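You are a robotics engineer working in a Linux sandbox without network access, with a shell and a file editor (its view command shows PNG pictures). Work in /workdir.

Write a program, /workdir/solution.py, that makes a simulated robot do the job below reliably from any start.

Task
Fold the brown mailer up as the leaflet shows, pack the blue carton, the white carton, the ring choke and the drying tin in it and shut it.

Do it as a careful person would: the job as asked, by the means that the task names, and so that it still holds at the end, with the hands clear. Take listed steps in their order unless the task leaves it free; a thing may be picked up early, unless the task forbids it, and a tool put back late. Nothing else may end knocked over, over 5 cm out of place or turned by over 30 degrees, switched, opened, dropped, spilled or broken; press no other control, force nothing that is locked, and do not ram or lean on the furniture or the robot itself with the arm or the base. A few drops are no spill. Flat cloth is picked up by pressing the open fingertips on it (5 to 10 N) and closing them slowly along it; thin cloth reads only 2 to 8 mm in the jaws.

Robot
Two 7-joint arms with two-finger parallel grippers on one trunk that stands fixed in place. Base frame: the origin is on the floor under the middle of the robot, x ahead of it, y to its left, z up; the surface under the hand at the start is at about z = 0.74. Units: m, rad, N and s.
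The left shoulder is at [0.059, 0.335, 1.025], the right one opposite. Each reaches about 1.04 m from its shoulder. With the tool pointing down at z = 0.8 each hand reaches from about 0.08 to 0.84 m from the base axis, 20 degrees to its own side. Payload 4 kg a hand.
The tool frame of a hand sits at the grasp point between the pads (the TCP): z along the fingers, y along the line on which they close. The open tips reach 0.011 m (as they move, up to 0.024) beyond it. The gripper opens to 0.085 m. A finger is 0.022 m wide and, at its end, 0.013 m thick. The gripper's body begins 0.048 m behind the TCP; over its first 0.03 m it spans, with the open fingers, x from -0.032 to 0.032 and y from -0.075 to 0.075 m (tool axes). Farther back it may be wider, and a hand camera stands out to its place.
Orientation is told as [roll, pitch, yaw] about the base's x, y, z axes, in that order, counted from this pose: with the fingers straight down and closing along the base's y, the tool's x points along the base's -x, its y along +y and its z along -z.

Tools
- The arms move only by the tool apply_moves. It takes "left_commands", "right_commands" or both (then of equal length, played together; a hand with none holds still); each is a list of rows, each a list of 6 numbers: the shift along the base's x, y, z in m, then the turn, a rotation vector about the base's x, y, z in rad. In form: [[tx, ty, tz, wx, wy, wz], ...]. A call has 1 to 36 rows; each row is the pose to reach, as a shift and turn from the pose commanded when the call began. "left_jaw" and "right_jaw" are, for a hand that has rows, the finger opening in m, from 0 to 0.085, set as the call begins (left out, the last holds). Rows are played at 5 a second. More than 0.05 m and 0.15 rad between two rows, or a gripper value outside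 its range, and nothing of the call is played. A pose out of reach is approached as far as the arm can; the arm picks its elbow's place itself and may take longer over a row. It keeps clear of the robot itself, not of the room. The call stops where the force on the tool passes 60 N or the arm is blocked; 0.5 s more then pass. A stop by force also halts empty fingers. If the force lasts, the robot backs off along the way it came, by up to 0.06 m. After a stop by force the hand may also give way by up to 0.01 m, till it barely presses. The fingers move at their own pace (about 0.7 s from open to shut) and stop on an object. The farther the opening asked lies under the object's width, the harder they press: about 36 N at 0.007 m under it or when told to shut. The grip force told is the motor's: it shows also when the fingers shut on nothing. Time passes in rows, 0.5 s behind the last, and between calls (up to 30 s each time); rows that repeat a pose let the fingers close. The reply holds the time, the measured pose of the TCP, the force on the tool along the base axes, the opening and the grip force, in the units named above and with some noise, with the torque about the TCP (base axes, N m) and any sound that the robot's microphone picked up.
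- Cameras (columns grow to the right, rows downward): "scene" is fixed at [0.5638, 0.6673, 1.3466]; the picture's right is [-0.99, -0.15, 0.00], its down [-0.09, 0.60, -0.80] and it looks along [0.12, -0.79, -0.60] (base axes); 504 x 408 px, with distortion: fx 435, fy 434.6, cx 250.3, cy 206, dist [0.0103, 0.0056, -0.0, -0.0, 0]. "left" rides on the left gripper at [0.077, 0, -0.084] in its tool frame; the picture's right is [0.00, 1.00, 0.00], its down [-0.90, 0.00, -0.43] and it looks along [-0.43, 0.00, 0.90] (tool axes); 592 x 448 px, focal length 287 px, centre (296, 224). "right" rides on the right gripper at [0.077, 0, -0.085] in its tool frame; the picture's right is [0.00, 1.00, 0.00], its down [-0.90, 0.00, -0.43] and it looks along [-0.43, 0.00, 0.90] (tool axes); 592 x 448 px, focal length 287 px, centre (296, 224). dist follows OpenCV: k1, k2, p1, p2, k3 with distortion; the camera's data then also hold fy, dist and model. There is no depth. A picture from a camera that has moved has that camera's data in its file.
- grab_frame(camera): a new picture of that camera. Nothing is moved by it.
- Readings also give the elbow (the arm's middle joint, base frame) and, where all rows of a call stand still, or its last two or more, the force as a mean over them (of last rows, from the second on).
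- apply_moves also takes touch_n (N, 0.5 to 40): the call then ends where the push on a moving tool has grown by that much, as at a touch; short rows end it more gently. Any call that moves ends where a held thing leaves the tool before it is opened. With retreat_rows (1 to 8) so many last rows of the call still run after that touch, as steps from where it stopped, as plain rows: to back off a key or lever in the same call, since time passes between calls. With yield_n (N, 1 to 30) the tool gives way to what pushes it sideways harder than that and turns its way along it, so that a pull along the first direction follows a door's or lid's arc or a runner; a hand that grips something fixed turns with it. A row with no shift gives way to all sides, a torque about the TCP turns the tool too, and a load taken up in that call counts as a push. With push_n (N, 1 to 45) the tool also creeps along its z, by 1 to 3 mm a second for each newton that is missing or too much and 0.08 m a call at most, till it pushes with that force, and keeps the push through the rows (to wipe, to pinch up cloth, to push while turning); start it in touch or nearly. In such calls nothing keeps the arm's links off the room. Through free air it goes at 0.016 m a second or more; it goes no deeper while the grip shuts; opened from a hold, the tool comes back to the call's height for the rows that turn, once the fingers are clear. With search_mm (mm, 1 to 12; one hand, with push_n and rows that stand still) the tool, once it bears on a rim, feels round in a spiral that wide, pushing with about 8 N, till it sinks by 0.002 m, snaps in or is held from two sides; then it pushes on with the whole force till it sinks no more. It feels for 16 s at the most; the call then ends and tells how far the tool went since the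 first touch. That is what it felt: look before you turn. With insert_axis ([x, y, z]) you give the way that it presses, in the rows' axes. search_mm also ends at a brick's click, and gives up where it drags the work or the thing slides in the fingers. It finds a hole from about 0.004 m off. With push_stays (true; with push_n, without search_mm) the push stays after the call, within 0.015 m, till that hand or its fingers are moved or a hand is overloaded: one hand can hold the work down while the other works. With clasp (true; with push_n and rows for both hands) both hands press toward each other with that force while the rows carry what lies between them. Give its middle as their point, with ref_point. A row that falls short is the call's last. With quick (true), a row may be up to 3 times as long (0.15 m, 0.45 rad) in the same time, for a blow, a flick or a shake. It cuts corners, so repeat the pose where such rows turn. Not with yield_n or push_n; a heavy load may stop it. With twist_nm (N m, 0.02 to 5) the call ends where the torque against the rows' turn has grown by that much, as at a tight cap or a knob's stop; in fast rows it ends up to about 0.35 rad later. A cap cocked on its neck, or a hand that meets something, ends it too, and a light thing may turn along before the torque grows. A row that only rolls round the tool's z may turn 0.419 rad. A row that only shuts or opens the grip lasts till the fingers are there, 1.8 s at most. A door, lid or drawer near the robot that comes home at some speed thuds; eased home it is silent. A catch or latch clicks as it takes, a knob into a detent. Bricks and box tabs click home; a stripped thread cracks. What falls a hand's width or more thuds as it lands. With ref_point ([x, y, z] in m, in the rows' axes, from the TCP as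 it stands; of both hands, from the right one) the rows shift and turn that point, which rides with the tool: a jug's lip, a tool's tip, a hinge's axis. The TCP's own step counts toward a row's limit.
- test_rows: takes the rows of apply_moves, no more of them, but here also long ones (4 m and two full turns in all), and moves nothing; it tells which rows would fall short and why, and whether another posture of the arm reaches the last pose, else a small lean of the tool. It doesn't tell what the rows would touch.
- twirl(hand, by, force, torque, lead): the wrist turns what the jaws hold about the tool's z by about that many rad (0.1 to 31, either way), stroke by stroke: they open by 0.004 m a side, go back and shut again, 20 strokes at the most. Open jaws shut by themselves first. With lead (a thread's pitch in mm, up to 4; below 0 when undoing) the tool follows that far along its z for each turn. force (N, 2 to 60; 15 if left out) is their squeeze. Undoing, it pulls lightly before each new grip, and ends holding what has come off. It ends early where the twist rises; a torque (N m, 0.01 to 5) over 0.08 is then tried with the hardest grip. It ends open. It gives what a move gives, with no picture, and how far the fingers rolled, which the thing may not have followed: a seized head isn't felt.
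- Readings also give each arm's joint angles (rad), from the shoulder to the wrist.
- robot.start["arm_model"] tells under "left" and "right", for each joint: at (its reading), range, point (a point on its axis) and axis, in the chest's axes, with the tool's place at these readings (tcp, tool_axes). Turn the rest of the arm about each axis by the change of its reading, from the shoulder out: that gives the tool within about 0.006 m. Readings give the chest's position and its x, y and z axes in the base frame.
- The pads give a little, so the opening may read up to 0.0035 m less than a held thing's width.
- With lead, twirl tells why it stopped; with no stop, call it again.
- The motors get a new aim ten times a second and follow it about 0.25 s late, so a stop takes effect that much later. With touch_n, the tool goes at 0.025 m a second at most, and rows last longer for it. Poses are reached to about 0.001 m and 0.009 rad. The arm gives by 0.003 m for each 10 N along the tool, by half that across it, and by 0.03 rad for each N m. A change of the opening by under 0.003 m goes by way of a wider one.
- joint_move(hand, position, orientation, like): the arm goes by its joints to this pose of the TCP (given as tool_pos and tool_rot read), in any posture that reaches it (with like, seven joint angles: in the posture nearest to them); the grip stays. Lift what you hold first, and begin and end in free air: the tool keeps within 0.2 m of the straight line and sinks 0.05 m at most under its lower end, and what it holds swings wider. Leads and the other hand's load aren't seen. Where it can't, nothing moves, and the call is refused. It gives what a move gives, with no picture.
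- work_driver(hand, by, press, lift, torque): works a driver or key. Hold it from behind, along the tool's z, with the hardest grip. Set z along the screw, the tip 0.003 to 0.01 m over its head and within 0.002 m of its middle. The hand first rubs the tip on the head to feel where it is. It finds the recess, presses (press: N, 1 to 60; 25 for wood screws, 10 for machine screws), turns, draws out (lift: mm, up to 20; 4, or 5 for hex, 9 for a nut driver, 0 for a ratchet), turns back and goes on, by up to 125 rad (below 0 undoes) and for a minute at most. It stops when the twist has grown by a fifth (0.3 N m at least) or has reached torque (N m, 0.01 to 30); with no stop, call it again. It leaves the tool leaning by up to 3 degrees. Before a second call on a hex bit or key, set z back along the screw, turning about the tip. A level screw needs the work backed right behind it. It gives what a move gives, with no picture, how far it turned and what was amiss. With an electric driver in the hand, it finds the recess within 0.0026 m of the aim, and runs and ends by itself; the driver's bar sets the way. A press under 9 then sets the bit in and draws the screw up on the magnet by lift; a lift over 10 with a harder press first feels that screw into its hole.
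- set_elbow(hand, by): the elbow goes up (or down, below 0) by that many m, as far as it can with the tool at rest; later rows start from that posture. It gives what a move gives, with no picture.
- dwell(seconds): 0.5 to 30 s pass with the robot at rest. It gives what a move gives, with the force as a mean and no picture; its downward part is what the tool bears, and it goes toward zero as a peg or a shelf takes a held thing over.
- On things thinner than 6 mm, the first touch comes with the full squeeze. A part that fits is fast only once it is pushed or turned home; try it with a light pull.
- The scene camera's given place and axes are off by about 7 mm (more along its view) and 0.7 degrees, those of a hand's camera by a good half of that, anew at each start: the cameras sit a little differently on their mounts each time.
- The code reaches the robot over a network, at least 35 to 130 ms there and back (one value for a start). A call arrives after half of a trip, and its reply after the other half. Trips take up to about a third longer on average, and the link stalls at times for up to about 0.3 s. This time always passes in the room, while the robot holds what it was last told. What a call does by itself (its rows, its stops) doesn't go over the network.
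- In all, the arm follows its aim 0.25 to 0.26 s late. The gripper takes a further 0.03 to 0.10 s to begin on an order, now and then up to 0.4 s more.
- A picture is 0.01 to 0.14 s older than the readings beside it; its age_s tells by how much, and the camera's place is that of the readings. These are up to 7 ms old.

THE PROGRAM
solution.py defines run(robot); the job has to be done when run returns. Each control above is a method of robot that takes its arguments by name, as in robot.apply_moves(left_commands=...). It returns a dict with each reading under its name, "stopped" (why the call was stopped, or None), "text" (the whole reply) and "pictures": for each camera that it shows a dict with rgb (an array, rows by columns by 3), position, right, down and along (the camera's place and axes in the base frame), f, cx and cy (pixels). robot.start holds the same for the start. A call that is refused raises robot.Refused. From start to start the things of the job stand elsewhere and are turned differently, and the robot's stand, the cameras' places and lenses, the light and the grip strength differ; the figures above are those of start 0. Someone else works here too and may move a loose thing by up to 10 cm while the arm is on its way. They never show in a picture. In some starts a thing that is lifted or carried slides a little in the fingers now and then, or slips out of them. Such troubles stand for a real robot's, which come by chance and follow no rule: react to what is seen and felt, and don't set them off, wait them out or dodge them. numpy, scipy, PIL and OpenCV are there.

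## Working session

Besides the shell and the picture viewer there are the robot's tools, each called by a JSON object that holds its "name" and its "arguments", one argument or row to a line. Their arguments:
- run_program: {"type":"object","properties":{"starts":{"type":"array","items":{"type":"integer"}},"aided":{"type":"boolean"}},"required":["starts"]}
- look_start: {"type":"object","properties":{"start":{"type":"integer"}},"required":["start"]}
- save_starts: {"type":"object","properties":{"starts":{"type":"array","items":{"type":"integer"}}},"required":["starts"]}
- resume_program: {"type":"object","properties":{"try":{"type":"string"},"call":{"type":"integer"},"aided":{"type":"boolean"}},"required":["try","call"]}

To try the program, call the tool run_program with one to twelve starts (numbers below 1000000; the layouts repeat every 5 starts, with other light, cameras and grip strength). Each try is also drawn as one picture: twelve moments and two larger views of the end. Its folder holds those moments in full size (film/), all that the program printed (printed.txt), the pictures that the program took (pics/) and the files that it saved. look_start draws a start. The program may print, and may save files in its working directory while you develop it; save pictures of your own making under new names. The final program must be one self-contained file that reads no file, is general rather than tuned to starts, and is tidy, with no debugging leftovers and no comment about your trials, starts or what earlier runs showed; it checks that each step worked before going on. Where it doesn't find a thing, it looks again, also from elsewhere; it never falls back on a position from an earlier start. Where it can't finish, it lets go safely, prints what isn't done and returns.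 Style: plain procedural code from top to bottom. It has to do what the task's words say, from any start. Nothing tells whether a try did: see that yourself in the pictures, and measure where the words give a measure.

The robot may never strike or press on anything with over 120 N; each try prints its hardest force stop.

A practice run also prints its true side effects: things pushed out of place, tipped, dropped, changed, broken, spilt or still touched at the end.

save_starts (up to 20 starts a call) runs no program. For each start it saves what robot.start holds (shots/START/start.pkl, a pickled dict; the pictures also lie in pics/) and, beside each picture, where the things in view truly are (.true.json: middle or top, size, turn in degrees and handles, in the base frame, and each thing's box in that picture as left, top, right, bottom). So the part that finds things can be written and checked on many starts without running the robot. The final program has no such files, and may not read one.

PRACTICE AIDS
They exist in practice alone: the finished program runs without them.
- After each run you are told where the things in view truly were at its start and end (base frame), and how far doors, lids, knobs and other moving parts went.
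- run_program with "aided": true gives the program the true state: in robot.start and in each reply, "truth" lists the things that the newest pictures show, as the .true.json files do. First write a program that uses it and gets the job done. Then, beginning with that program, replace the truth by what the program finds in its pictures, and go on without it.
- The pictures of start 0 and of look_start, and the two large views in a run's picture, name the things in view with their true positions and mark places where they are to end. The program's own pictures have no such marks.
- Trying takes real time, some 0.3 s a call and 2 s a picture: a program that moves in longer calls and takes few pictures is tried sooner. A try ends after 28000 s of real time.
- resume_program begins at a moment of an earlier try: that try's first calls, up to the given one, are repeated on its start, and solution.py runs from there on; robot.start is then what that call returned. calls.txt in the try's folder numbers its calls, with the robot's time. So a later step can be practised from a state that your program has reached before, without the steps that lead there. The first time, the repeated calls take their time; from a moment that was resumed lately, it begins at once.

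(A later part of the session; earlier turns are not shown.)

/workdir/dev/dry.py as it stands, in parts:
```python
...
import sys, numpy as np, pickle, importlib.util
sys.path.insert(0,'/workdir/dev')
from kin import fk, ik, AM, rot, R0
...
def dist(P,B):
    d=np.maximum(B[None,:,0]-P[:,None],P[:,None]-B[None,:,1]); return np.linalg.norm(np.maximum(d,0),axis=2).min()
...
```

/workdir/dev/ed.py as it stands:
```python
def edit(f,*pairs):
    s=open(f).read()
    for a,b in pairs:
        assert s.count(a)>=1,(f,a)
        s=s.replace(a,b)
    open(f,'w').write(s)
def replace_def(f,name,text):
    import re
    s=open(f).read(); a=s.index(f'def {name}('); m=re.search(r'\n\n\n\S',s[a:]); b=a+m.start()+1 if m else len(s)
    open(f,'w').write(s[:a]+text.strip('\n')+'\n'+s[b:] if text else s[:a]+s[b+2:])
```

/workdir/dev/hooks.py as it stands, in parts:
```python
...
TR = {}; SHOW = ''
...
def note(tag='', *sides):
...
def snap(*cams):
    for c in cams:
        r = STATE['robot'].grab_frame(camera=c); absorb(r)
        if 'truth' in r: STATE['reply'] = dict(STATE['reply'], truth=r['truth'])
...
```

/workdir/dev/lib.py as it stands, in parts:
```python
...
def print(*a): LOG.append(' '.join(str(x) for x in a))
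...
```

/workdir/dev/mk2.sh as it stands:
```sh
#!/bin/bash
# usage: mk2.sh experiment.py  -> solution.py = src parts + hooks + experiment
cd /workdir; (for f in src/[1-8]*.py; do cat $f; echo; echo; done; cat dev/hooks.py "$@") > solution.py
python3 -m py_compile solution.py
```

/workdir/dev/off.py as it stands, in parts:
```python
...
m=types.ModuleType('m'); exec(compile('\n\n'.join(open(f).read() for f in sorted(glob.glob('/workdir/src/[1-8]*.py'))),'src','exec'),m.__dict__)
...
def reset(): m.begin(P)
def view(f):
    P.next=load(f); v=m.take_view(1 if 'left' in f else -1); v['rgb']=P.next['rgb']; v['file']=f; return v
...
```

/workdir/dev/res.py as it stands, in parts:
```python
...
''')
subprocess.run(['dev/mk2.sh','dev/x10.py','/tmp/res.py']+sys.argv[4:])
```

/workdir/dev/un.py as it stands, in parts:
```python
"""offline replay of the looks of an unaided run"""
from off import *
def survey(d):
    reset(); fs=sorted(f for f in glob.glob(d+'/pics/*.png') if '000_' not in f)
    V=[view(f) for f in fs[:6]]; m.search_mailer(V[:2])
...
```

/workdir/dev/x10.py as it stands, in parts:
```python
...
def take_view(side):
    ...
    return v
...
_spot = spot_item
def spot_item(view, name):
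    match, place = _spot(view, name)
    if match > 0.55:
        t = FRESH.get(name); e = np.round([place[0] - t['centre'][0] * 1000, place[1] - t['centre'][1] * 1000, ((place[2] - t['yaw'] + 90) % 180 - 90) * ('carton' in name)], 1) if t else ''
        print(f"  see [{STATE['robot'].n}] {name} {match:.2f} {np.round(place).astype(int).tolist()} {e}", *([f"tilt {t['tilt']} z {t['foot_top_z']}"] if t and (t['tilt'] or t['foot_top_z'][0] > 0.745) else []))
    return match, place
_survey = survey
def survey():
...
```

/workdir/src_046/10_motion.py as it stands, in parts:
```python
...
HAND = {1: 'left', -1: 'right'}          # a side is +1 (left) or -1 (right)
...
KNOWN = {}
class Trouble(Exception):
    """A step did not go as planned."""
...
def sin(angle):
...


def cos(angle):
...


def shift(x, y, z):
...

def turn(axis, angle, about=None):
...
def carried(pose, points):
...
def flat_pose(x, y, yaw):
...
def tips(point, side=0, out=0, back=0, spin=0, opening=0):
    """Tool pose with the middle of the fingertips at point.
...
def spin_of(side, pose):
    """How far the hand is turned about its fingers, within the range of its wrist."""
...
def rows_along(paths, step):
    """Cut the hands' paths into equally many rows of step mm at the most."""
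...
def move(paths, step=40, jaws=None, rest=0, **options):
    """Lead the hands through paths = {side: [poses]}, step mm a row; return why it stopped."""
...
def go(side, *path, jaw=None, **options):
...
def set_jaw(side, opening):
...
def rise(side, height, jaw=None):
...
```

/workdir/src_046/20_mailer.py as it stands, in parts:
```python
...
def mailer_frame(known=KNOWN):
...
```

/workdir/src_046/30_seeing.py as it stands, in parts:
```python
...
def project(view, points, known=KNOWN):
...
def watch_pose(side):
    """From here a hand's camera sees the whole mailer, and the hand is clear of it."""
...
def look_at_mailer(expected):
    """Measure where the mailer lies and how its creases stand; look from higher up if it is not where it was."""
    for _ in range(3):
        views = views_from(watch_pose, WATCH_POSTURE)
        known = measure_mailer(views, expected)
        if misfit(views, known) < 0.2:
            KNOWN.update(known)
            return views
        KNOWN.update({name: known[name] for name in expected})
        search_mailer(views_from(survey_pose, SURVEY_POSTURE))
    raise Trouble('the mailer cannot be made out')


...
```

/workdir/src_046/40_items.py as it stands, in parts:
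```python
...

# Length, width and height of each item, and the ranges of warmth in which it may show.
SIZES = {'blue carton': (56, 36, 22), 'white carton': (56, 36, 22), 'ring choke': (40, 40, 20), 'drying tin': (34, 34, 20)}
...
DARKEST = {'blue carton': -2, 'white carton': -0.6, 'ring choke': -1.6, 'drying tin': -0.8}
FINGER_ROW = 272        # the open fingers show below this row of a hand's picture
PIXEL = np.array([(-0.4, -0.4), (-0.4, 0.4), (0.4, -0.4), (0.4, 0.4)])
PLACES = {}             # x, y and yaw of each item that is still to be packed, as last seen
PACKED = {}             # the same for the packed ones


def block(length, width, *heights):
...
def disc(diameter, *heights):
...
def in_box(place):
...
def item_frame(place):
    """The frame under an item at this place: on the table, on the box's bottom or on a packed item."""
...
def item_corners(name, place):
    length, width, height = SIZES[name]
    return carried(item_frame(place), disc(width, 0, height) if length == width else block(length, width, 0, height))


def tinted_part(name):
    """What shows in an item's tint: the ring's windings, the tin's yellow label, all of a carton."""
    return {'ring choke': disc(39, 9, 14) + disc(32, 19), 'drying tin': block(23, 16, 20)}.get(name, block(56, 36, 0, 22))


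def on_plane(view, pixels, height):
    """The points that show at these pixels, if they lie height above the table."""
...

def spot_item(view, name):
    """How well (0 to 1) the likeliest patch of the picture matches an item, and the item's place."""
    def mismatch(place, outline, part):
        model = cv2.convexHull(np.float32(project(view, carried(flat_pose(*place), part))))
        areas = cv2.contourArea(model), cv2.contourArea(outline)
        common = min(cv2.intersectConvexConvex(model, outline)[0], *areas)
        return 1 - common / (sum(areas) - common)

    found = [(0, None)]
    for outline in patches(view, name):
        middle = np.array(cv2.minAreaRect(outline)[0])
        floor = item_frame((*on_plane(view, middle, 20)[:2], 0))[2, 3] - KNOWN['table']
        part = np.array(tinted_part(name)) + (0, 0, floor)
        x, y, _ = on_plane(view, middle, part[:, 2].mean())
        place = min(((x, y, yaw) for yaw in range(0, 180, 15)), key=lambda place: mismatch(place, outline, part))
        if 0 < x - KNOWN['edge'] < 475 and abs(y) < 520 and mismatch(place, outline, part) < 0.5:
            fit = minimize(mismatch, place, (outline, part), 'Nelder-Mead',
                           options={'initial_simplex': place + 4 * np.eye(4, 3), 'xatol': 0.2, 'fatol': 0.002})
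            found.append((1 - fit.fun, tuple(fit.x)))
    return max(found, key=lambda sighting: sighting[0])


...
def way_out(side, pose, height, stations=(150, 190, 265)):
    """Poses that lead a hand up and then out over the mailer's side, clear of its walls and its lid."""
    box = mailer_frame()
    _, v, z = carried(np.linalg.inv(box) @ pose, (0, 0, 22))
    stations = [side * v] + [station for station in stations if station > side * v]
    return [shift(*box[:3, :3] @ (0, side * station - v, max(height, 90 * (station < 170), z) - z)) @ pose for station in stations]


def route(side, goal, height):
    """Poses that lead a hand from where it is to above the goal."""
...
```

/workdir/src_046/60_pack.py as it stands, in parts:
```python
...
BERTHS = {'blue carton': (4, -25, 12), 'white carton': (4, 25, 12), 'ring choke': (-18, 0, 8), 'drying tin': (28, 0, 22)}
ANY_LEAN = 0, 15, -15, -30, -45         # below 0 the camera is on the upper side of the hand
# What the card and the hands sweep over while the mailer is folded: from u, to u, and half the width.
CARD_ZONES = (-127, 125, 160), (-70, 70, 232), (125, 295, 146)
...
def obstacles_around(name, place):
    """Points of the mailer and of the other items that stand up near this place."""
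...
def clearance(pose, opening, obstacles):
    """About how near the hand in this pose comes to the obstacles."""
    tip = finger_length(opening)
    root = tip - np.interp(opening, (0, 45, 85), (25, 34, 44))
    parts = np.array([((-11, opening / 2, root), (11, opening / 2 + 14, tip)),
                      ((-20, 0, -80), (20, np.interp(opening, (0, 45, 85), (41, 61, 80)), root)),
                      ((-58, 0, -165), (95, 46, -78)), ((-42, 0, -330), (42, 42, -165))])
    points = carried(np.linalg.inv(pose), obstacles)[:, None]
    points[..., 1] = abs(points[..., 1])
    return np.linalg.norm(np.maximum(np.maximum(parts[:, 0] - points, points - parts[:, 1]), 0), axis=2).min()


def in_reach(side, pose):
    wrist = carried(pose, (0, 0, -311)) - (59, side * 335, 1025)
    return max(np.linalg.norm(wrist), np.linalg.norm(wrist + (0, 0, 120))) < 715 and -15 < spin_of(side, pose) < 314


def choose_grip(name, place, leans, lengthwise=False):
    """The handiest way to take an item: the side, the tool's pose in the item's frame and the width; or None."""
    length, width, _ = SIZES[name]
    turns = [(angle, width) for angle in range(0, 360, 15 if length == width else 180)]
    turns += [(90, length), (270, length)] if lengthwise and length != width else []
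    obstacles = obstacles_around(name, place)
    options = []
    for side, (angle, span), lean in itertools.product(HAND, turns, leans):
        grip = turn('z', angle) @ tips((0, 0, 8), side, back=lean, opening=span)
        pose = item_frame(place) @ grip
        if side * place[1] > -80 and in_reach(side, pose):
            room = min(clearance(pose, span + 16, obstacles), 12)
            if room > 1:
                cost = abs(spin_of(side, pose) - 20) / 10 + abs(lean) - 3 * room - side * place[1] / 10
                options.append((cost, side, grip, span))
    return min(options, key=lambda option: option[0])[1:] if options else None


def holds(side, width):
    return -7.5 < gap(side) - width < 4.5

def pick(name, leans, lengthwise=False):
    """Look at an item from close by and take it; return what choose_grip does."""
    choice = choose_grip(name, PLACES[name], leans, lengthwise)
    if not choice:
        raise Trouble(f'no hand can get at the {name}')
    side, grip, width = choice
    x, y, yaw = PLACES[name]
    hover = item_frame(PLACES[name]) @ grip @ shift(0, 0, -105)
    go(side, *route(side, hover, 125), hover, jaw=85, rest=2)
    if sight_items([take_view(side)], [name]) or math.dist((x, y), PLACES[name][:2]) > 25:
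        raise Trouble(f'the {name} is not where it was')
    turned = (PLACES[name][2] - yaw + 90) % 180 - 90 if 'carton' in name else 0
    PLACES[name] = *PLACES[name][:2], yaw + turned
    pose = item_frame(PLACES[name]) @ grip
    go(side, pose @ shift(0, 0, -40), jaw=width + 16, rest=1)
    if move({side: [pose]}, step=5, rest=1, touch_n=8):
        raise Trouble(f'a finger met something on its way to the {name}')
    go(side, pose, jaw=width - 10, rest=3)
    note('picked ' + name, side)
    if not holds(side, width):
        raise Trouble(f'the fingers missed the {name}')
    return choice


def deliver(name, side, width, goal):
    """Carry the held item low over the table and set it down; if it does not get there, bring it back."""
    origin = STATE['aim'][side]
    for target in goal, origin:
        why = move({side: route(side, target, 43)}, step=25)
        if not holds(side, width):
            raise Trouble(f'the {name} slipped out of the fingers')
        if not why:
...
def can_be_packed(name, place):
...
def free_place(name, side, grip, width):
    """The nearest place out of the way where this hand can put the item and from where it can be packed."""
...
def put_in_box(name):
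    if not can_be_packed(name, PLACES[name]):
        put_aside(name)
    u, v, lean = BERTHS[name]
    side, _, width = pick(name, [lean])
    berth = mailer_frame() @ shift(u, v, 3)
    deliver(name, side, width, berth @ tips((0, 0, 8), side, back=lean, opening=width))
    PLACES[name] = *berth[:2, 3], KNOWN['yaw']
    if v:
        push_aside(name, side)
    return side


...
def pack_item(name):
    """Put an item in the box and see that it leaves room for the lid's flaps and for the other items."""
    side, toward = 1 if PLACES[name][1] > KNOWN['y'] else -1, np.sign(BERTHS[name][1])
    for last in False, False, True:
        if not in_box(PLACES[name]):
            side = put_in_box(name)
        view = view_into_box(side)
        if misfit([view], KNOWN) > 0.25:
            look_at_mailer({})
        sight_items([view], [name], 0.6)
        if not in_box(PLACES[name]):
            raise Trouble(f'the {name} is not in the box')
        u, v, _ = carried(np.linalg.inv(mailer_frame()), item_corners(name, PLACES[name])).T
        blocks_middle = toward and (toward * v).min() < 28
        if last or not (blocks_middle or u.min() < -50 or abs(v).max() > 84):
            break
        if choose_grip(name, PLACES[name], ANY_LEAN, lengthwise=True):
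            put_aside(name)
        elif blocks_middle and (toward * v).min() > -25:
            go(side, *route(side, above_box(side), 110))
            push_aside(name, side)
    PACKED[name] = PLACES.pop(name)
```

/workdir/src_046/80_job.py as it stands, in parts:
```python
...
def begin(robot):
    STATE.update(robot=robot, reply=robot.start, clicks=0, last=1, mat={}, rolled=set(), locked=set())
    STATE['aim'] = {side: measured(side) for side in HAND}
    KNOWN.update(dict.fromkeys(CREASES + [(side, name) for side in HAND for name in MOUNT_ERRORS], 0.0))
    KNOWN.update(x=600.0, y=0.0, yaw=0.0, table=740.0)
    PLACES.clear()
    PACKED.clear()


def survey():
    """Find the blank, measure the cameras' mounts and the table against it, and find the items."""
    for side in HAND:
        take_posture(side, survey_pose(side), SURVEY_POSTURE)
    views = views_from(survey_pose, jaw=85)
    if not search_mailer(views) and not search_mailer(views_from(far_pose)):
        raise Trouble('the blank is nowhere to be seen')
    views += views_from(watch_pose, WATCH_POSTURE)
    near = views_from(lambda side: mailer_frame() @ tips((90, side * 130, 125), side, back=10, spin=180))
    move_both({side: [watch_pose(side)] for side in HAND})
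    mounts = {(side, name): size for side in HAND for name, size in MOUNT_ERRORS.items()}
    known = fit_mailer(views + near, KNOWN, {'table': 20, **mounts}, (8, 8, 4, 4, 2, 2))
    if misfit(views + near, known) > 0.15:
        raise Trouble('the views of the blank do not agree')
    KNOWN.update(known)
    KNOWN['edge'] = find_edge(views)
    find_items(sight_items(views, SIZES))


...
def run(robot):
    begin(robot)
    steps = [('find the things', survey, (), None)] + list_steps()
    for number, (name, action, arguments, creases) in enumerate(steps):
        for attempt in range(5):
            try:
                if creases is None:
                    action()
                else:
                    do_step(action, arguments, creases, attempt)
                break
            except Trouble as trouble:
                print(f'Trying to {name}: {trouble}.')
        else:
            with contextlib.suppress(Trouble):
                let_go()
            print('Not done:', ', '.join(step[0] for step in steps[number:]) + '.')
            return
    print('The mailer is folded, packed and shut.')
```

View /workdir/pics/a.png

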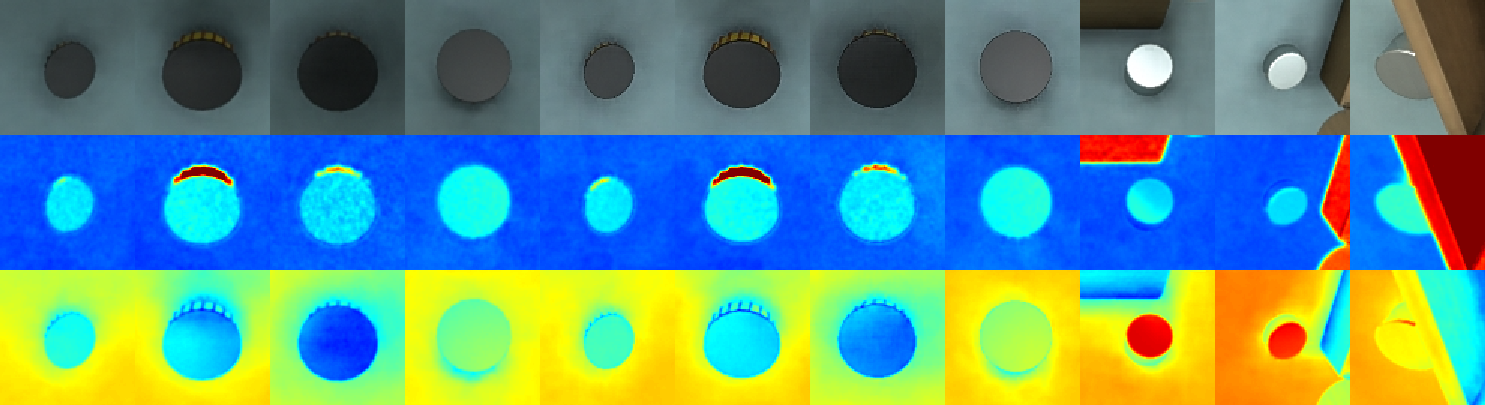

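```bash
cd /workdir
cat > /tmp/e.py <<'E'
import sys; sys.path.insert(0,'/workdir/dev')
from ed import *
f='src/40_items.py'
s=open(f).read()
a=s.index('# Length, width and height of each item, and'); b=s.index('FINGER_ROW =')
s=s[:a]+'''# Length, width and height of each item when it lies flat.
SIZES = {'blue carton': (56, 36, 22), 'white carton': (56, 36, 22), 'ring choke': (40, 40, 20), 'drying tin': (34, 34, 20)}
# The ranges of warmth in which each colour may show, and the least light.
GREYS = [(low, 0.45) for low in (0.02, 0.05, 0.08, 0.11, 0.14, 0.17)]
COLOURS = {'blue': ([(-9, -0.3)], -2), 'white': (GREYS, -0.6), 'grey': (GREYS, -1.8),
           'copper': ([(1.0, 9), (1.3, 9)], -1.6), 'yellow': ([(0.8, 9), (1.1, 9)], -0.8)}
'''+s[b:]
open(f,'w').write(s)
edit(f,("PACKED = {}             # the same for the packed ones\n","PACKED = {}             # the same for the packed ones\nSHAPES = {}             # length, width and height of each item as it lies or stands now\n"),
("    length, width, height = SIZES[name]\n    return carried(item_frame(place)","    length, width, height = SHAPES[name]\n    return carried(item_frame(place)"))
replace_def(f,'tinted_part','''
def guises(name):
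    """The ways in which an item may show: a colour, the part that has it, the item's shape and a handicap for the unusual."""
    length, width, height = flat = SIZES[name]
    on_edge, on_end = (length, height, width), (width, height, length)
    if 'carton' in name:
        return [(name.split()[0], block(*shape[:2], 0, shape[2]), shape, 0.03 * (shape != flat)) for shape in (flat, on_edge, on_end)]
    upright = shift(0, 0, width / 2) @ turn('x', 90) @ shift(0, 0, -height / 2)
    upside_down = 'grey', disc(width, height), flat, 0.1
    if name == 'ring choke':
        windings = disc(39, 9, 14) + disc(32, 19)
        return [('copper', windings, flat, 0), upside_down, ('copper', carried(upright, disc(38, 4, 16)), on_edge, 0.03)]
    return [('yellow', block(23, 16, height), flat, 0), upside_down, ('grey', carried(upright, disc(width, 0, height)), on_edge, 0.1)]
''')
replace_def(f,'patches','''
def patches(view, colour):
    """The convex outlines of the patches of a colour that stand out and are wholly seen."""
    warmth, light = view['warmth'], view['light']
    x = on_plane(view, np.dstack(np.meshgrid(*map(np.arange, light.shape[::-1]))), 0)[..., 0]
    tints, darkest = COLOURS[colour]
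    outlines = []
    for low, high in tints:
        mask = (low < warmth) & (warmth < high)
        if tints is GREYS:          # the room around the table is just as grey
            mask &= (light > darkest - 0.6) & (KNOWN['edge'] + 3 < x) & (x < KNOWN['edge'] + 475)
            mask = cv2.morphologyEx(np.uint8(mask), cv2.MORPH_OPEN, cv2.getStructuringElement(cv2.MORPH_ELLIPSE, (7, 7)))
        for contour in cv2.findContours(np.uint8(mask), cv2.RETR_EXTERNAL, cv2.CHAIN_APPROX_SIMPLE)[0]:
            left, top, width, height = cv2.boundingRect(contour)
            if cv2.contourArea(contour) < 25 or not (0 < left < light.shape[1] - width and 0 < top < FINGER_ROW - height):
                continue
            distance = cv2.distanceTransform(cv2.fillPoly(np.ones(light.shape, np.uint8), [contour], 0), cv2.DIST_L2, 3)
            inside, around = distance == 0, (2 < distance) & (distance < 6)
            tint, brightness = np.median(warmth[inside]), np.percentile(light[inside], 75)
            blends = np.mean(abs(warmth[around] - tint) < 0.07)
            shadow = colour == 'white' and brightness < np.median(light[around]) + 0.1
            if abs(tint) > 0.08 and blends < 0.25 and brightness > darkest and not shadow:
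                outlines.append(cv2.convexHull(np.float32(contour + PIXEL).reshape(-1, 2)))
    return outlines
''')
replace_def(f,'spot_item','''
def match_patch(view, outline, part):
    """How well (0 to 1) an outline matches a part of an item, and the item's place."""
    def mismatch(place):
        model = cv2.convexHull(np.float32(project(view, carried(flat_pose(*place), part))))
        areas = cv2.contourArea(model), cv2.contourArea(outline)
        common = min(cv2.intersectConvexConvex(model, outline)[0], *areas)
        return 1 - common / (sum(areas) - common)

    middle = np.array(cv2.minAreaRect(outline)[0])
    part = np.array(part) + (0, 0, item_frame((*on_plane(view, middle, 20)[:2], 0))[2, 3] - KNOWN['table'])
    x, y, _ = on_plane(view, middle, part[:, 2].mean())
    place = min(((x, y, yaw) for yaw in range(0, 180, 15)), key=mismatch)
    if not (0 < x - KNOWN['edge'] < 475 and abs(y) < 520 and mismatch(place) < 0.5):
        return 0, place
    fit = minimize(mismatch, place, (), 'Nelder-Mead', options={'initial_simplex': place + 4 * np.eye(4, 3), 'xatol': 0.2, 'fatol': 0.002})
    return 1 - fit.fun, tuple(fit.x)


def spot_item(view, name):
    """The likeliest sighting of an item in a view: how well it matches, the item's place and its shape."""
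    others = [place[:2] for other, place in {**PLACES, **PACKED}.items() if other != name]
    outlines = {colour: patches(view, colour) for colour in {guise[0] for guise in guises(name)}}
    found = [(0, None, None)]
    for colour, part, shape, handicap in guises(name):
        for outline in outlines[colour]:
            match, place = match_patch(view, outline, part)
            if colour != 'grey' or all(math.dist(place[:2], other) > 22 for other in others):
                found.append((match - handicap, place, shape))
    return max(found, key=lambda sighting: sighting[0])
''')
replace_def(f,'sight_items','''
def sight_items(views, names, least=0.75, slack=15):
    """Note the items that these views show more than slack mm from where they were; return the names of those not shown."""
    missing = []
    for name in names:
        match, place, shape = max((spot_item(view, name) for view in views), key=lambda sighting: sighting[0])
        if match <= least:
            missing.append(name)
        elif name not in PLACES or math.dist(place[:2], PLACES[name][:2]) >= slack:
            PLACES[name], SHAPES[name] = place, shape
    return missing
''')
edit('src/80_job.py',("    PACKED.clear()\n","    PACKED.clear()\n    SHAPES.update(SIZES)\n"))
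E
python3 /tmp/e.py; cat > dev/it4.py <<'E'
"""it4.py: all guises on the tumbled-item pictures"""
import sys; sys.path.insert(0,'/workdir/dev')
from un import *
from multiprocessing import Pool
N=list(m.SIZES)
T={62:{0:[(539,-330,36),(541,331,56),(653,288,20),(655,-290,20)],1:[(539,-330,22),(541,331,22),(653,288,20),(655,-290,20)]},
   63:{0:[(538,-331,36),(655,291,22),(542,328,40),(655,-289,20)],1:[(537,-332,22),(655,291,22),(544,330,20),(655,-289,20)]},
   64:{0:[(541,-330,22),(662,287,36),(539,332,40),(654,-289,20)],1:[(541,-330,22),(668,286,22),(540,332,20),(654,-289,20)]},
   65:{0:[(540,-330,56),(656,290,36),(540,329,40),(655,-289,20)],1:[(540,-330,22),(656,290,22),(540,329,20),(655,-289,20)]}}
def job(k):
    out=[]; fs=survey(f'runs/051_start{k}')
    for st,F in enumerate((fs[-40:-20],fs[-20:])):
        R={n:[] for n in N}
        m.PLACES.update({n:(*t[:2],0) for n,t in zip(N,T[k][st])})
        for f in F[:18]:
            v=view(f)
            for n,t in zip(N,T[k][st]):
                q,p,sh=m.spot_item(v,n)
                if q>0.55:
                    e=np.hypot(p[0]-t[0],p[1]-t[1]); R[n].append(f"{q*100:.0f}"+('' if sh[2]==t[2] else f'!h{sh[2]}')+(f'(e{e:.0f})' if e>4 else ''))
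        out+=[f'{k}.{st} {n[:5]} h{t[2]}: '+' '.join(R[n]) for n,t in zip(N,T[k][st])]
    return '\n'.join(out)
print('\n'.join(Pool(4).map(job,T)))
E
nproc; time python3 -W ignore dev/it4.py
```

```text
2
{'x': 607.8, 'y': 31.9, 'yaw': 7.8, 'table': 740.8, 'edge': 480.0}
{'x': 602.8, 'y': 3.4, 'yaw': -6.4, 'table': 740.6, 'edge': 481.0}
{'x': 609.6, 'y': -41.6, 'yaw': -4.2, 'table': 740.1, 'edge': 480.2}
{'x': 622.8, 'y': -50.1, 'yaw': 15.7, 'table': 740.4, 'edge': 479.2}
62.0 blue  h36: 89 95 93 96 93
62.0 white h56: 94 95 93 95 55(e622) 93 69(e631)
62.0 ring  h20: 85 92 93 87 90 86
62.0 dryin h20: 90 95 93 92 93 93
62.1 blue  h22: 94 97 97 98 96
62.1 white h22: 97 98 96 99 97 60!h56(e634)
62.1 ring  h20: 83 92 95 87 93 86
62.1 dryin h20: 90 94 93 93 93 93
63.0 blue  h36: 89 94 93 95 93
63.0 white h22: 96 98 98 97 66!h56(e574) 99 98 63!h56(e584)
63.0 ring  h40: 85 91 91 86 86
63.0 dryin h20: 83 95 94 93 59(e631) 95 92
63.1 blue  h22: 93 97 96 97 94
63.1 white h22: 96 98 98 97 59!h56(e574) 99 98 64!h56(e585)
63.1 ring  h20: 82 86 85 86 88
63.1 dryin h20: 85 94 95 93 94 89
64.0 blue  h22: 93 98 97 97 95
64.0 white h36: 92 94 95 92 57!h56(e569) 95 94 71!h56(e575)
64.0 ring  h40: 88 89 89 82 86
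64.0 dryin h20: 89 93 93 96 63(e635) 92 95
64.1 blue  h22: 93 98 97 97 95
64.1 white h22: 96 98 98 96 98
64.1 ring  h20: 82(e4) 85 84 86 88
64.1 dryin h20: 87 93 93 96 92 95
65.0 blue  h56: 93 95 95 92 94
65.0 white h36: 89 93 93 94 60!h56(e571) 94 73!h56(e580)
65.0 ring  h40: 84 86 91 84 85
65.0 dryin h20: 56(e631) 91 95 94 93 65(e628) 93 94
65.1 blue  h22: 94 98 96 97 96
65.1 white h22: 93 97 96 98 61!h56(e573) 98 61!h56(e582)
65.1 ring  h20: 82 85 84 86 88
65.1 dryin h20: 91 94 92 93 93 94
real	1m0.811s
user	1m53.943s
sys	0m1.472s
```

```bash
cd /workdir; cat > /tmp/e.py <<'E'
import sys; sys.path.insert(0,'/workdir/dev')
from ed import *
edit('src/40_items.py',("if colour != 'grey' or all(","if not handicap or all("),("0.03 * (shape != flat)","0.04 * (shape != flat)"),("on_edge, 0.03)","on_edge, 0.04)"))
f='src/60_pack.py'
replace_def(f,'choose_grip','''
def choose_grip(name, place, leans, lengthwise=False):
    """The handiest way to take an item: the side, the tool's pose in the item's frame and the width; or None."""
    length, width, height = SHAPES[name]
    turns = [(angle, width, 0) for angle in range(0, 360, 15 if length == width else 180)]
    if lengthwise and length != width:
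        turns += [(angle, length, 0) for angle in (90, 270)] + [(angle, width, off) for angle in (0, 180) for off in (14 - length / 2, length / 2 - 14)]
    obstacles = obstacles_around(name, place)
    options = []
    for side, (angle, span, off), lean in itertools.product(HAND, turns, leans):
        grip = turn('z', angle) @ tips((off, 0, max(8, height - 38)), side, back=lean, opening=span)
        pose = item_frame(place) @ grip
        if side * place[1] > -80 and in_reach(side, pose):
            room = min(clearance(pose, span + 16, obstacles), 12)
            if room > 1:
                cost = abs(spin_of(side, pose) - 20) / 10 + abs(lean) + abs(off) - 3 * room - side * place[1] / 10
                options.append((cost + 100 * (stands(name) and span != length), side, grip, span))
    return min(options, key=lambda option: option[0])[1:] if options else None
''')
edit(f,("def choose_grip(","def stands(name):\n    return SHAPES[name] != SIZES[name]\n\n\ndef choose_grip("))
E
python3 /tmp/e.py; cat > dev/mc.py <<'E'
import sys; sys.path.insert(0,'/workdir/dev')
from off import *
from multiprocessing import Pool
def folded():
    reset(); m.KNOWN.update(x=556,y=0,yaw=0,edge=480,table=740); m.KNOWN.update({'front wall':88,'back wall':88})
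    for h in ('left','right'): m.KNOWN.update({h+' outer wall':89.5,h+' wall top':92,h+' inner wall':88,h+' front ear':89.5,h+' back ear':89.5})
def job(a):
    name,shape,where,gapmax=a; folded(); m.SHAPES[name]=shape; rng=np.random.default_rng(1); ok=0; bad=[]; N=25
    for i in range(N):
        yaw=rng.uniform(0,180); c=m.item_corners(name,(0,900,yaw))-(0,900,0); hu,hv=c[:,0].max(),c[:,1].max(); g=rng.uniform(0,gapmax)
        if where=='out': u,v=rng.uniform(-45,60),100+hv+g
        else: u,v=rng.uniform(-57+hu,57-hu),90-hv-g
        r=m.choose_grip(name,(556+u,v,yaw),m.ANY_LEAN,True); ok+=r is not None
        if r is None: bad.append((round(u),round(g),round(yaw)))
    return f'{name[:5]} {shape} {where} {ok}/{N} {bad[:7]}'
if __name__=='__main__':
    J=[(n,s,w,20) for w in ('out','in') for n,s in [('blue carton',(56,36,22)),('blue carton',(56,22,36)),('ring choke',(40,40,20)),('ring choke',(40,20,40))]]
    print('\n'.join(Pool(2).map(job,J)))
E
time python3 -W ignore dev/mc.py
```

```text
blue  (56, 36, 22) out 21/25 [(13, 8, 149), (57, 3, 50), (23, 0, 49), (17, 8, 161)]
blue  (56, 22, 36) out 19/25 [(13, 8, 149), (57, 3, 50), (45, 13, 11), (45, 2, 34), (23, 0, 49), (17, 8, 161)]
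ring  (40, 40, 20) out 19/25 [(58, 10, 50), (57, 3, 50), (43, 5, 107), (39, 4, 142), (45, 2, 34), (23, 0, 49)]
ring  (40, 20, 40) out 16/25 [(13, 8, 149), (34, 5, 37), (57, 3, 50), (20, 2, 93), (45, 13, 11), (39, 4, 142), (45, 2, 34)]
blue  (56, 36, 22) in 0/25 [(-27, 19, 92), (-4, 6, 171), (2, 8, 149), (2, 15, 5), (-11, 16, 59), (-7, 3, 82), (12, 5, 37)]
blue  (56, 22, 36) in 0/25 [(-32, 19, 92), (-4, 6, 171), (3, 8, 149), (2, 15, 5), (-13, 16, 59), (-8, 3, 82), (14, 5, 37)]
ring  (40, 40, 20) in 0/25 [(-26, 19, 92), (-6, 6, 171), (4, 8, 149), (3, 15, 5), (-15, 16, 59), (-7, 3, 82), (19, 5, 37)]
ring  (40, 20, 40) in 0/25 [(-33, 19, 92), (-5, 6, 171), (3, 8, 149), (3, 15, 5), (-15, 16, 59), (-9, 3, 82), (18, 5, 37)]
real	0m11.384s
user	0m20.204s
sys	0m0.104s
```

```bash
cd /workdir; cat > /tmp/e.py <<'E'
import sys; sys.path.insert(0,'/workdir/dev')
from ed import *
f='src/60_pack.py'
edit(f,("ANY_LEAN = 0, 15, -15, -30, -45         # below 0","ANY_LEAN = 0, 15, -15, 30, -30, 42, -45         # below 0"),
("((-58, 0, -165), (95, 46, -78)), ((-42, 0, -330), (42, 42, -165))])","((-58, 0, -135), (95, 20, -78)), ((-35, 0, -135), (35, 38, -78)),\n                      ((-42, 0, -165), (77, 46, -135)), ((-42, 0, -330), (42, 42, -165))])"))
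E
python3 /tmp/e.py; sed -i "s/for w in ('out','in')/for w in ('out',)/; s/N=25/N=60/" dev/mc.py; time python3 -W ignore dev/mc.py
```

```text
blue  (56, 36, 22) out 60/60 []
blue  (56, 22, 36) out 57/60 [(45, 2, 34), (42, 1, 150), (32, 2, 152)]
ring  (40, 40, 20) out 60/60 []
ring  (40, 20, 40) out 54/60 [(34, 5, 37), (39, 4, 142), (45, 2, 34), (23, 0, 49), (42, 1, 150), (32, 2, 152)]
real	0m18.029s
user	0m26.742s
sys	0m0.124s
```

```bash
cd /workdir; cat > /tmp/e.py <<'E'
import sys; sys.path.insert(0,'/workdir/dev')
from ed import *
f='src/60_pack.py'
replace_def(f,'in_reach','''
def in_reach(side, pose):
    """Whether the arm gets to this pose and to above it, with its wrist clear of its shoulder and of the room's wall."""
    wrist = carried(pose, (0, 0, -311)) - (59, side * 335, 1025)
    distances = np.linalg.norm([wrist, wrist + (0, 0, 120)], axis=1)
    return 290 < distances.min() and distances.max() < 715 and side * wrist[1] < 185 and -15 < spin_of(side, pose) < 314
''')
edit(f,("""            room = min(clearance(pose, span + 16, obstacles), 12)
""","""            room = min(clearance(pose, span + 16, obstacles), clearance(shift(0, 0, 35) @ pose, span, obstacles),
                       clearance(pose @ shift(0, 0, -HOVER), 85, obstacles), 12)
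"""),("# What the card and","HOVER = 105             # from this far back the camera looks at an item before the hand takes it\n# What the card and"))
replace_def(f,'pick','''
def pick(name, leans, lengthwise=False):
    """Look at an item from close by and take it; return what choose_grip does."""
    shape = SHAPES[name]
    for _ in range(3):
        choice = choose_grip(name, PLACES[name], leans, lengthwise)
        if not choice:
            raise Trouble(f'no hand can get at the {name}')
        side, grip, width = choice
        x, y, yaw = PLACES[name]
        hover = item_frame(PLACES[name]) @ grip @ shift(0, 0, -HOVER)
        go(side, *route(side, hover, 125), hover, jaw=85, rest=2)
        if sight_items([take_view(side)], [name], 0.6, 0) or SHAPES[name] != shape:
            raise Trouble(f'the {name} does not lie as it did')
        turned = (PLACES[name][2] - yaw + 90) % 180 - 90 if shape[0] != shape[1] else 0
        PLACES[name] = *PLACES[name][:2], yaw + turned
        if math.dist((x, y), PLACES[name][:2]) < 15 and abs(turned) < 15:
            break
        go(side, *way_out(side, hover, 125, [190]), watch_pose(side))
    else:
        raise Trouble(f'the {name} cannot be made out')
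    pose = item_frame(PLACES[name]) @ grip
    go(side, pose @ shift(0, 0, -40), jaw=width + 16, rest=1)
    if move({side: [pose]}, step=5, rest=1, touch_n=8):
        raise Trouble(f'a finger met something on its way to the {name}')
    go(side, pose, jaw=width - 10, rest=3)
    note('picked ' + name, side)
    if not holds(side, width):
        raise Trouble(f'the fingers missed the {name}')
    return choice
''')
replace_def(f,'put_aside','''
def leaning_over(name, grip):
    """This grip when the standing item has been tipped so far that it settles flat as it is let go."""
    _, width, height = SHAPES[name]
    tipped = [turn('x', angle, (0, 0, height / 2)) @ grip for angle in (60, -60)]
    return shift(0, 0, (width * sin(60) - height * cos(60)) / 2) @ min(tipped, key=lambda pose: abs(pose[2, 0] - 0.05))


def put_aside(name):
    """Move an item to a free place; one that stands is laid flat there if the grip allows it."""
    side, grip, width = pick(name, ANY_LEAN, lengthwise=True)
    lay_flat = stands(name) and width == SHAPES[name][0]
    if lay_flat:
        grip = leaning_over(name, grip)
    place = free_place(name, side, grip, width)
    deliver(name, side, width, item_frame(place) @ grip)
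    PLACES[name] = place
    if lay_flat:
        SHAPES[name] = SIZES[name]
''')
edit(f,("""    if not can_be_packed(name, PLACES[name]):
        put_aside(name)
    u, v, lean""","""    for _ in range(3):
        if stands(name) or not can_be_packed(name, PLACES[name]):
            put_aside(name)
    u, v, lean"""),
("sight_items([view], [name], 0.6)","sight_items([view], [name], 0.6, 0)"),
("if last or not (blocks_middle or","if last or not (blocks_middle or stands(name) or"))
edit('src/40_items.py',("""    stations = [side * v] + [station for station in stations if station > side * v]
    return [shift(*box[:3, :3] @ (0, side * station - v, max(height, 90 * (station < 170), z) - z)) @ pose for station in stations]""",
"""    stations = [side * v] + [station for station in stations if station > side * v]
    heights = [max(height, z, 90 * (side * v < 100 and station < 170)) for station in stations]
    return [shift(*box[:3, :3] @ (0, side * station - v, level - z)) @ pose for station, level in zip(stations, heights)]"""))
edit('src/80_job.py',("for attempt in range(5):","for attempt in range(8 if action is pack_item else 5):"))
edit('dev/x10.py',("""    match, place = _spot(view, name)
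""","""    match, place, shape = _spot(view, name)
"""),("{np.round(place).astype(int).tolist()} {e}","{np.round(place).astype(int).tolist()} {'' if shape == SIZES[name] else shape} {e}"),("    return match, place\n","    return match, place, shape\n"))
E
python3 /tmp/e.py;  time python3 -W ignore dev/mc.py; sed -n 70,200p dev/dry.py
```

```text
blue  (56, 36, 22) out 60/60 []
blue  (56, 22, 36) out 56/60 [(13, 8, 149), (45, 2, 34), (42, 1, 150), (32, 2, 152)]
ring  (40, 40, 20) out 60/60 []
ring  (40, 20, 40) out 52/60 [(13, 8, 149), (34, 5, 37), (39, 4, 142), (45, 2, 34), (23, 0, 49), (42, 1, 150), (16, 6, 57)]
            for d in (-0.06,0.06):
                q,e=ik(hand,*s.P[hand],s.q[hand]+np.array([0,0,d,0,0,0,0]))
                if e<1e-3 and fk(hand,q,True)[2][3][2]>fk(hand,best,True)[2][3][2]: best=q
            s.q[hand]=best
            if fk(hand,best,True)[2][3][2]>z0+by: break
        return s.reply()
    def joint_move(s,hand,position,orientation,like):
        s.n+=1; s.P[hand]=(np.array(position),rot(orientation)); s.q[hand],e=ik(hand,*s.P[hand],like); return s.reply()
    def dwell(s,seconds): s.n+=1; s.t+=seconds; return s.reply()
    def grab_frame(s,camera): s.n+=1; return dict(s.reply(),pictures={camera:s.start['pictures'][camera]})
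LAY=[((610,-42,-4),(639,-344,-59),(701,284,-94),(540,217,0),(724,-274,0)),((608,-44,9),(581,-362,-110),(770,188,-76),(559,285,0),(793,-295,0)),((602,3,-6),(609,-319,-85),(649,289,-58),(727,217,0),(731,-298,0)),((608,32,8),(524,-219,-78),(835,248,-58),(612,370,0),(772,-231,0)),((623,-51,15),(657,-328,-86),(665,294,-85),(595,332,0),(754,-322,0))]
if __name__=='__main__':
    sys.path.insert(0,'/workdir'); import solution as m, traceback
    k=int(sys.argv[1]) if len(sys.argv)>1 else 2; f=Fake(k); L=LAY[k%5]
    m.note=lambda tag,*a:print('  ',tag,round(m.spin_of(a[0],m.STATE['aim'][a[0]])),m.STATE['aim'][a[0]][:3,3].round()) if tag.startswith(('picked','down')) else None
    m.DRY=True; m.pinch=lambda s,p:m.set_jaw(s,0); m.bear_down=lambda *a,**k:True; m.take_view=lambda s:None; m.misfit=lambda *a:0; m.holds=lambda *a:True
    m.measure_mailer=lambda v,e:{**m.KNOWN,**e}; m.search_mailer=lambda v:m.KNOWN.update(zip(('x','y','yaw'),L[0])) or True
    m.fit_mailer=lambda v,k,*a:k; m.find_edge=lambda v:480; m.print=print; m.look_at_mailer=m._look
    def sight(v,names,least=0):
        if not m.PLACES and not m.PACKED: m.PLACES.update(zip(m.SIZES,L[1:]))
        return []
    m.sight_items=sight
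    if len(sys.argv)>2: L=eval(sys.argv[2])
    _press=m.press_side
    def press(*a): _press(*a); m.STATE['clicks']+=1; return True
    m.press_side=press
    LOW={}
    def hook(h,W,bad):
        st=[x.name for x in traceback.extract_stack()]
        if not {'pack_item','put_aside'}&set(st) and len(W) and m.KNOWN['x']<560:
            P=W[W[:,2]<740+28]; fn=[x for x in st if x in ('slide_blank','fold_back_wall','fold_front_wall','fold_ear','crease_side','roll_side')]; P=P[np.abs(P[:,1])>150]
            for u,v in P[:,:2]-(552,0): key=(*fn,h[0],int(u//30*30)); LOW[key]=max(LOW.get(key,0),abs(v))
        if m.KNOWN['back wall'] and not {'fold_wing','crease_tuck','close_lid','hold_box','fold_back_wall'}&set(st) and not m.KNOWN['tuck']:
            pan=m.mailer_panels(m.KNOWN); Q=np.vstack([(p*a[:,None]+(1-p)*a).reshape(-1,3) for a in (pan[3],pan[4],pan[8],pan[14]) for p in (.125,.25,.375,.5)])
            dd=dist((Q-1000*f.P[h][0])@f.P[h][1],hand_boxes(f.w[h]))
            if dd<8: bad[h+' lid']=min(bad.get(h+' lid',99),round(dd))
    f.hook=hook
    m.main(m.Spy(f)); print('calls',f.n,'time',round(f.t))
real	0m57.391s
user	1m22.009s
sys	0m0.180s
```

```bash
cd /workdir; sed -i 's/(width \* sin(60) - height \* cos(60)) \/ 2)/(width * sin(60) + height * cos(60) - height) \/ 2)/' src/60_pack.py; sed -i 's/def sight(v,names,least=0):/def sight(v,names,least=0,slack=0):/' dev/dry.py; for k in 0 1 2 3 4; do dev/mk2.sh dev/x10.py; python3 -W ignore dev/dry.py $k 2>&1 | grep -E "picked|down|reach|elbow|arms|Trying|Error|calls|Not done" | cut -c1-110 | tr '\n' ';' | sed 's/  */ /g'; echo; done
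cat > dev/x12.py <<'E'
# deliberate drops, to try the recoveries
CARRIES = {}; RNG = []; P_STAND, P_OUT, P_IN = 0.45, 0.45, 0.5
def where(name):
    snap('scene'); t = TR.get(name)
    if not t: return 'not shown'
    return f"{np.round(carried(np.linalg.inv(mailer_frame()), 1000 * np.array(t['centre']))).astype(int).tolist()} yaw {t['yaw']} tilt {t['tilt']}"
_deliver = deliver
def deliver(name, side, width, goal):
    if not RNG: RNG.append(np.random.default_rng(int(abs(KNOWN['x'] * 1e4))))
    rng = RNG[0]; box = mailer_frame(); local = lambda pose: carried(np.linalg.inv(box) @ pose, (0, 0, 22))
    if not in_box(goal[:3, 3]): return _deliver(name, side, width, goal)
    n = CARRIES[name] = CARRIES.get(name, 0) + 1; r = rng.random()
    if n == 1 and r < P_STAND + 0.3 * (name == 'drying tin'):
        lean = BERTHS[name][2]; up = SIZES[name][0]
        spot = min(((600, side * 230), (690, side * 200), (560, side * 200)), key=lambda s: -min([math.dist(s, p[:2]) for o, p in PLACES.items() if o != name] + [110]))
        pose = flat_pose(*spot, 0) @ turn('z', side * rng.uniform(115, 150)) @ shift(0, 0, up / 2) @ turn('y', 62 + lean) @ shift(0, 0, -10) @ tips((0, 0, 8), side, back=lean, opening=width)
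        move({side: route(side, pose, 70)}, step=25); move({side: [pose]}, step=4, touch_n=6); set_jaw(side, width + 10); rise(side, 90)
        print('DROP stand', name, where(name)); raise Trouble('(stood)')
    if (n == 1 and r < P_STAND + P_OUT) or (n == 2 and r < P_IN):
        v = rng.uniform(98, 150) if n == 1 else rng.uniform(25, 102)
        rows = rows_along({side: route(side, goal, 43)}, 3)[side]; far = int(np.argmax([side * local(p)[1] for p in rows]))
        k = next((i for i in range(far, len(rows)) if side * local(rows[i])[1] <= v), len(rows) - 1)
        move({side: rows[4:k:5] + [rows[k]]}, step=25)
        tilt = rng.uniform(-35, 35) * (n == 1 and rng.random() < 0.6)
        go(side, rows[k] @ shift(0, 0, 10) @ turn('x', side * abs(tilt) * -1) @ shift(0, 0, -10))
        move({side: [rows[k]]}, jaws={side: width + 12}, rest=1)
        move({side: [rows[-1]]}, jaws={side: width - 10}, step=25)
        print(f'DROP at v={v:.0f} tilt {tilt:.0f}', name, where(name)); raise Trouble('(dropped)')
    return _deliver(name, side, width, goal)
_pack = pack_item
def pack_item(name):
    _pack(name); print('PACKED', name, np.round(carried(np.linalg.inv(mailer_frame()), (*PACKED[name][:2], 0))[:2]).tolist(), round(PACKED[name][2]), SHAPES[name], 'true', where(name))
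E
dev/mk2.sh dev/x10.py dev/x12.py
```

```text
 picked ring choke 15 [540. 217. 770.]; down 15 [540. 340. 766.]; !77 set_elbow [ 0.38864979 -0.41661078 1.27269637]; !101 set_elbow [ 0.40183983 -0.44951534 1.23890587]; !118 set_elbow [ 0.3778595 -0.41894009 1.28559494]; picked blue carton 59 [ 637. -340. 771.]; down 0 [551. -25. 770.]; picked white carton 86 [701. 279. 771.]; down 0 [551. 25. 770.]; picked ring choke 15 [537. 339. 770.]; down 0 [531. 0. 769.]; picked drying tin 15 [ 716. -272. 770.]; down 0 [571. 0. 769.];calls 295 time 655;
 picked white carton 14 [765. 187. 767.]; down 14 [735. 239. 763.]; picked ring choke 15 [559. 285. 770.]; down 15 [560. 340. 766.]; !86 set_elbow [ 0.38864979 -0.41661078 1.27269637]; !110 set_elbow [ 0.40183983 -0.44951534 1.23890587]; !127 set_elbow [ 0.3778595 -0.41894009 1.28559494]; picked blue carton 110 [ 583. -358. 771.]; down 0 [551. -25. 770.]; picked white carton 284 [739. 245. 771.]; down 0 [551. 25. 770.]; picked ring choke 15 [557. 339. 770.]; down 0 [531. 0. 769.]; picked drying tin 15 [ 785. -293. 770.]; down 0 [571. 0. 769.];calls 305 time 683;
 !69 set_elbow [ 0.38864979 -0.41661078 1.27269637]; !93 set_elbow [ 0.40183983 -0.44951534 1.23890587]; !110 set_elbow [ 0.3778595 -0.41894009 1.28559494]; picked blue carton 85 [ 609. -314. 771.]; down 0 [551. -25. 770.]; picked white carton 122 [652. 285. 771.]; down 0 [551. 25. 770.]; picked ring choke 15 [724. 216. 770.]; down 0 [531. 0. 769.]; picked drying tin 15 [ 723. -296. 770.]; down 0 [571. 0. 769.];calls 287 time 641;
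 picked blue carton -12 [ 524. -219. 768.]; down 78 [ 540. -340. 764.]; !77 set_elbow [ 0.38864979 -0.41661078 1.27269637]; !101 set_elbow [ 0.40183983 -0.44951534 1.23890587]; !118 set_elbow [ 0.3778595 -0.41894009 1.28559494]; picked blue carton -12 [ 535. -341. 771.]; down 0 [551. -25. 770.]; picked white carton 32 [827. 243. 765.]; down 32 [732. 255. 761.]; picked white carton 302 [737. 264. 771.]; down 0 [551. 25. 770.]; picked ring choke 15 [609. 369. 770.]; down 0 [531. 0. 769.]; picked drying tin 15 [ 764. -229. 770.]; down 0 [571. 0. 769.];calls 305 time 689;
 !72 set_elbow [ 0.38864979 -0.41661078 1.27269637]; !96 set_elbow [ 0.40183983 -0.44951534 1.23890587]; !113 set_elbow [ 0.3778595 -0.41894009 1.28559494]; picked blue carton 86 [ 657. -323. 771.]; down 0 [551. -25. 770.]; picked white carton 95 [665. 289. 771.]; down 0 [551. 25. 770.]; picked ring choke 15 [592. 331. 770.]; down 0 [531. 0. 769.]; picked drying tin 15 [ 746. -320. 770.]; down 0 [571. 0. 769.];calls 290 time 644;
```

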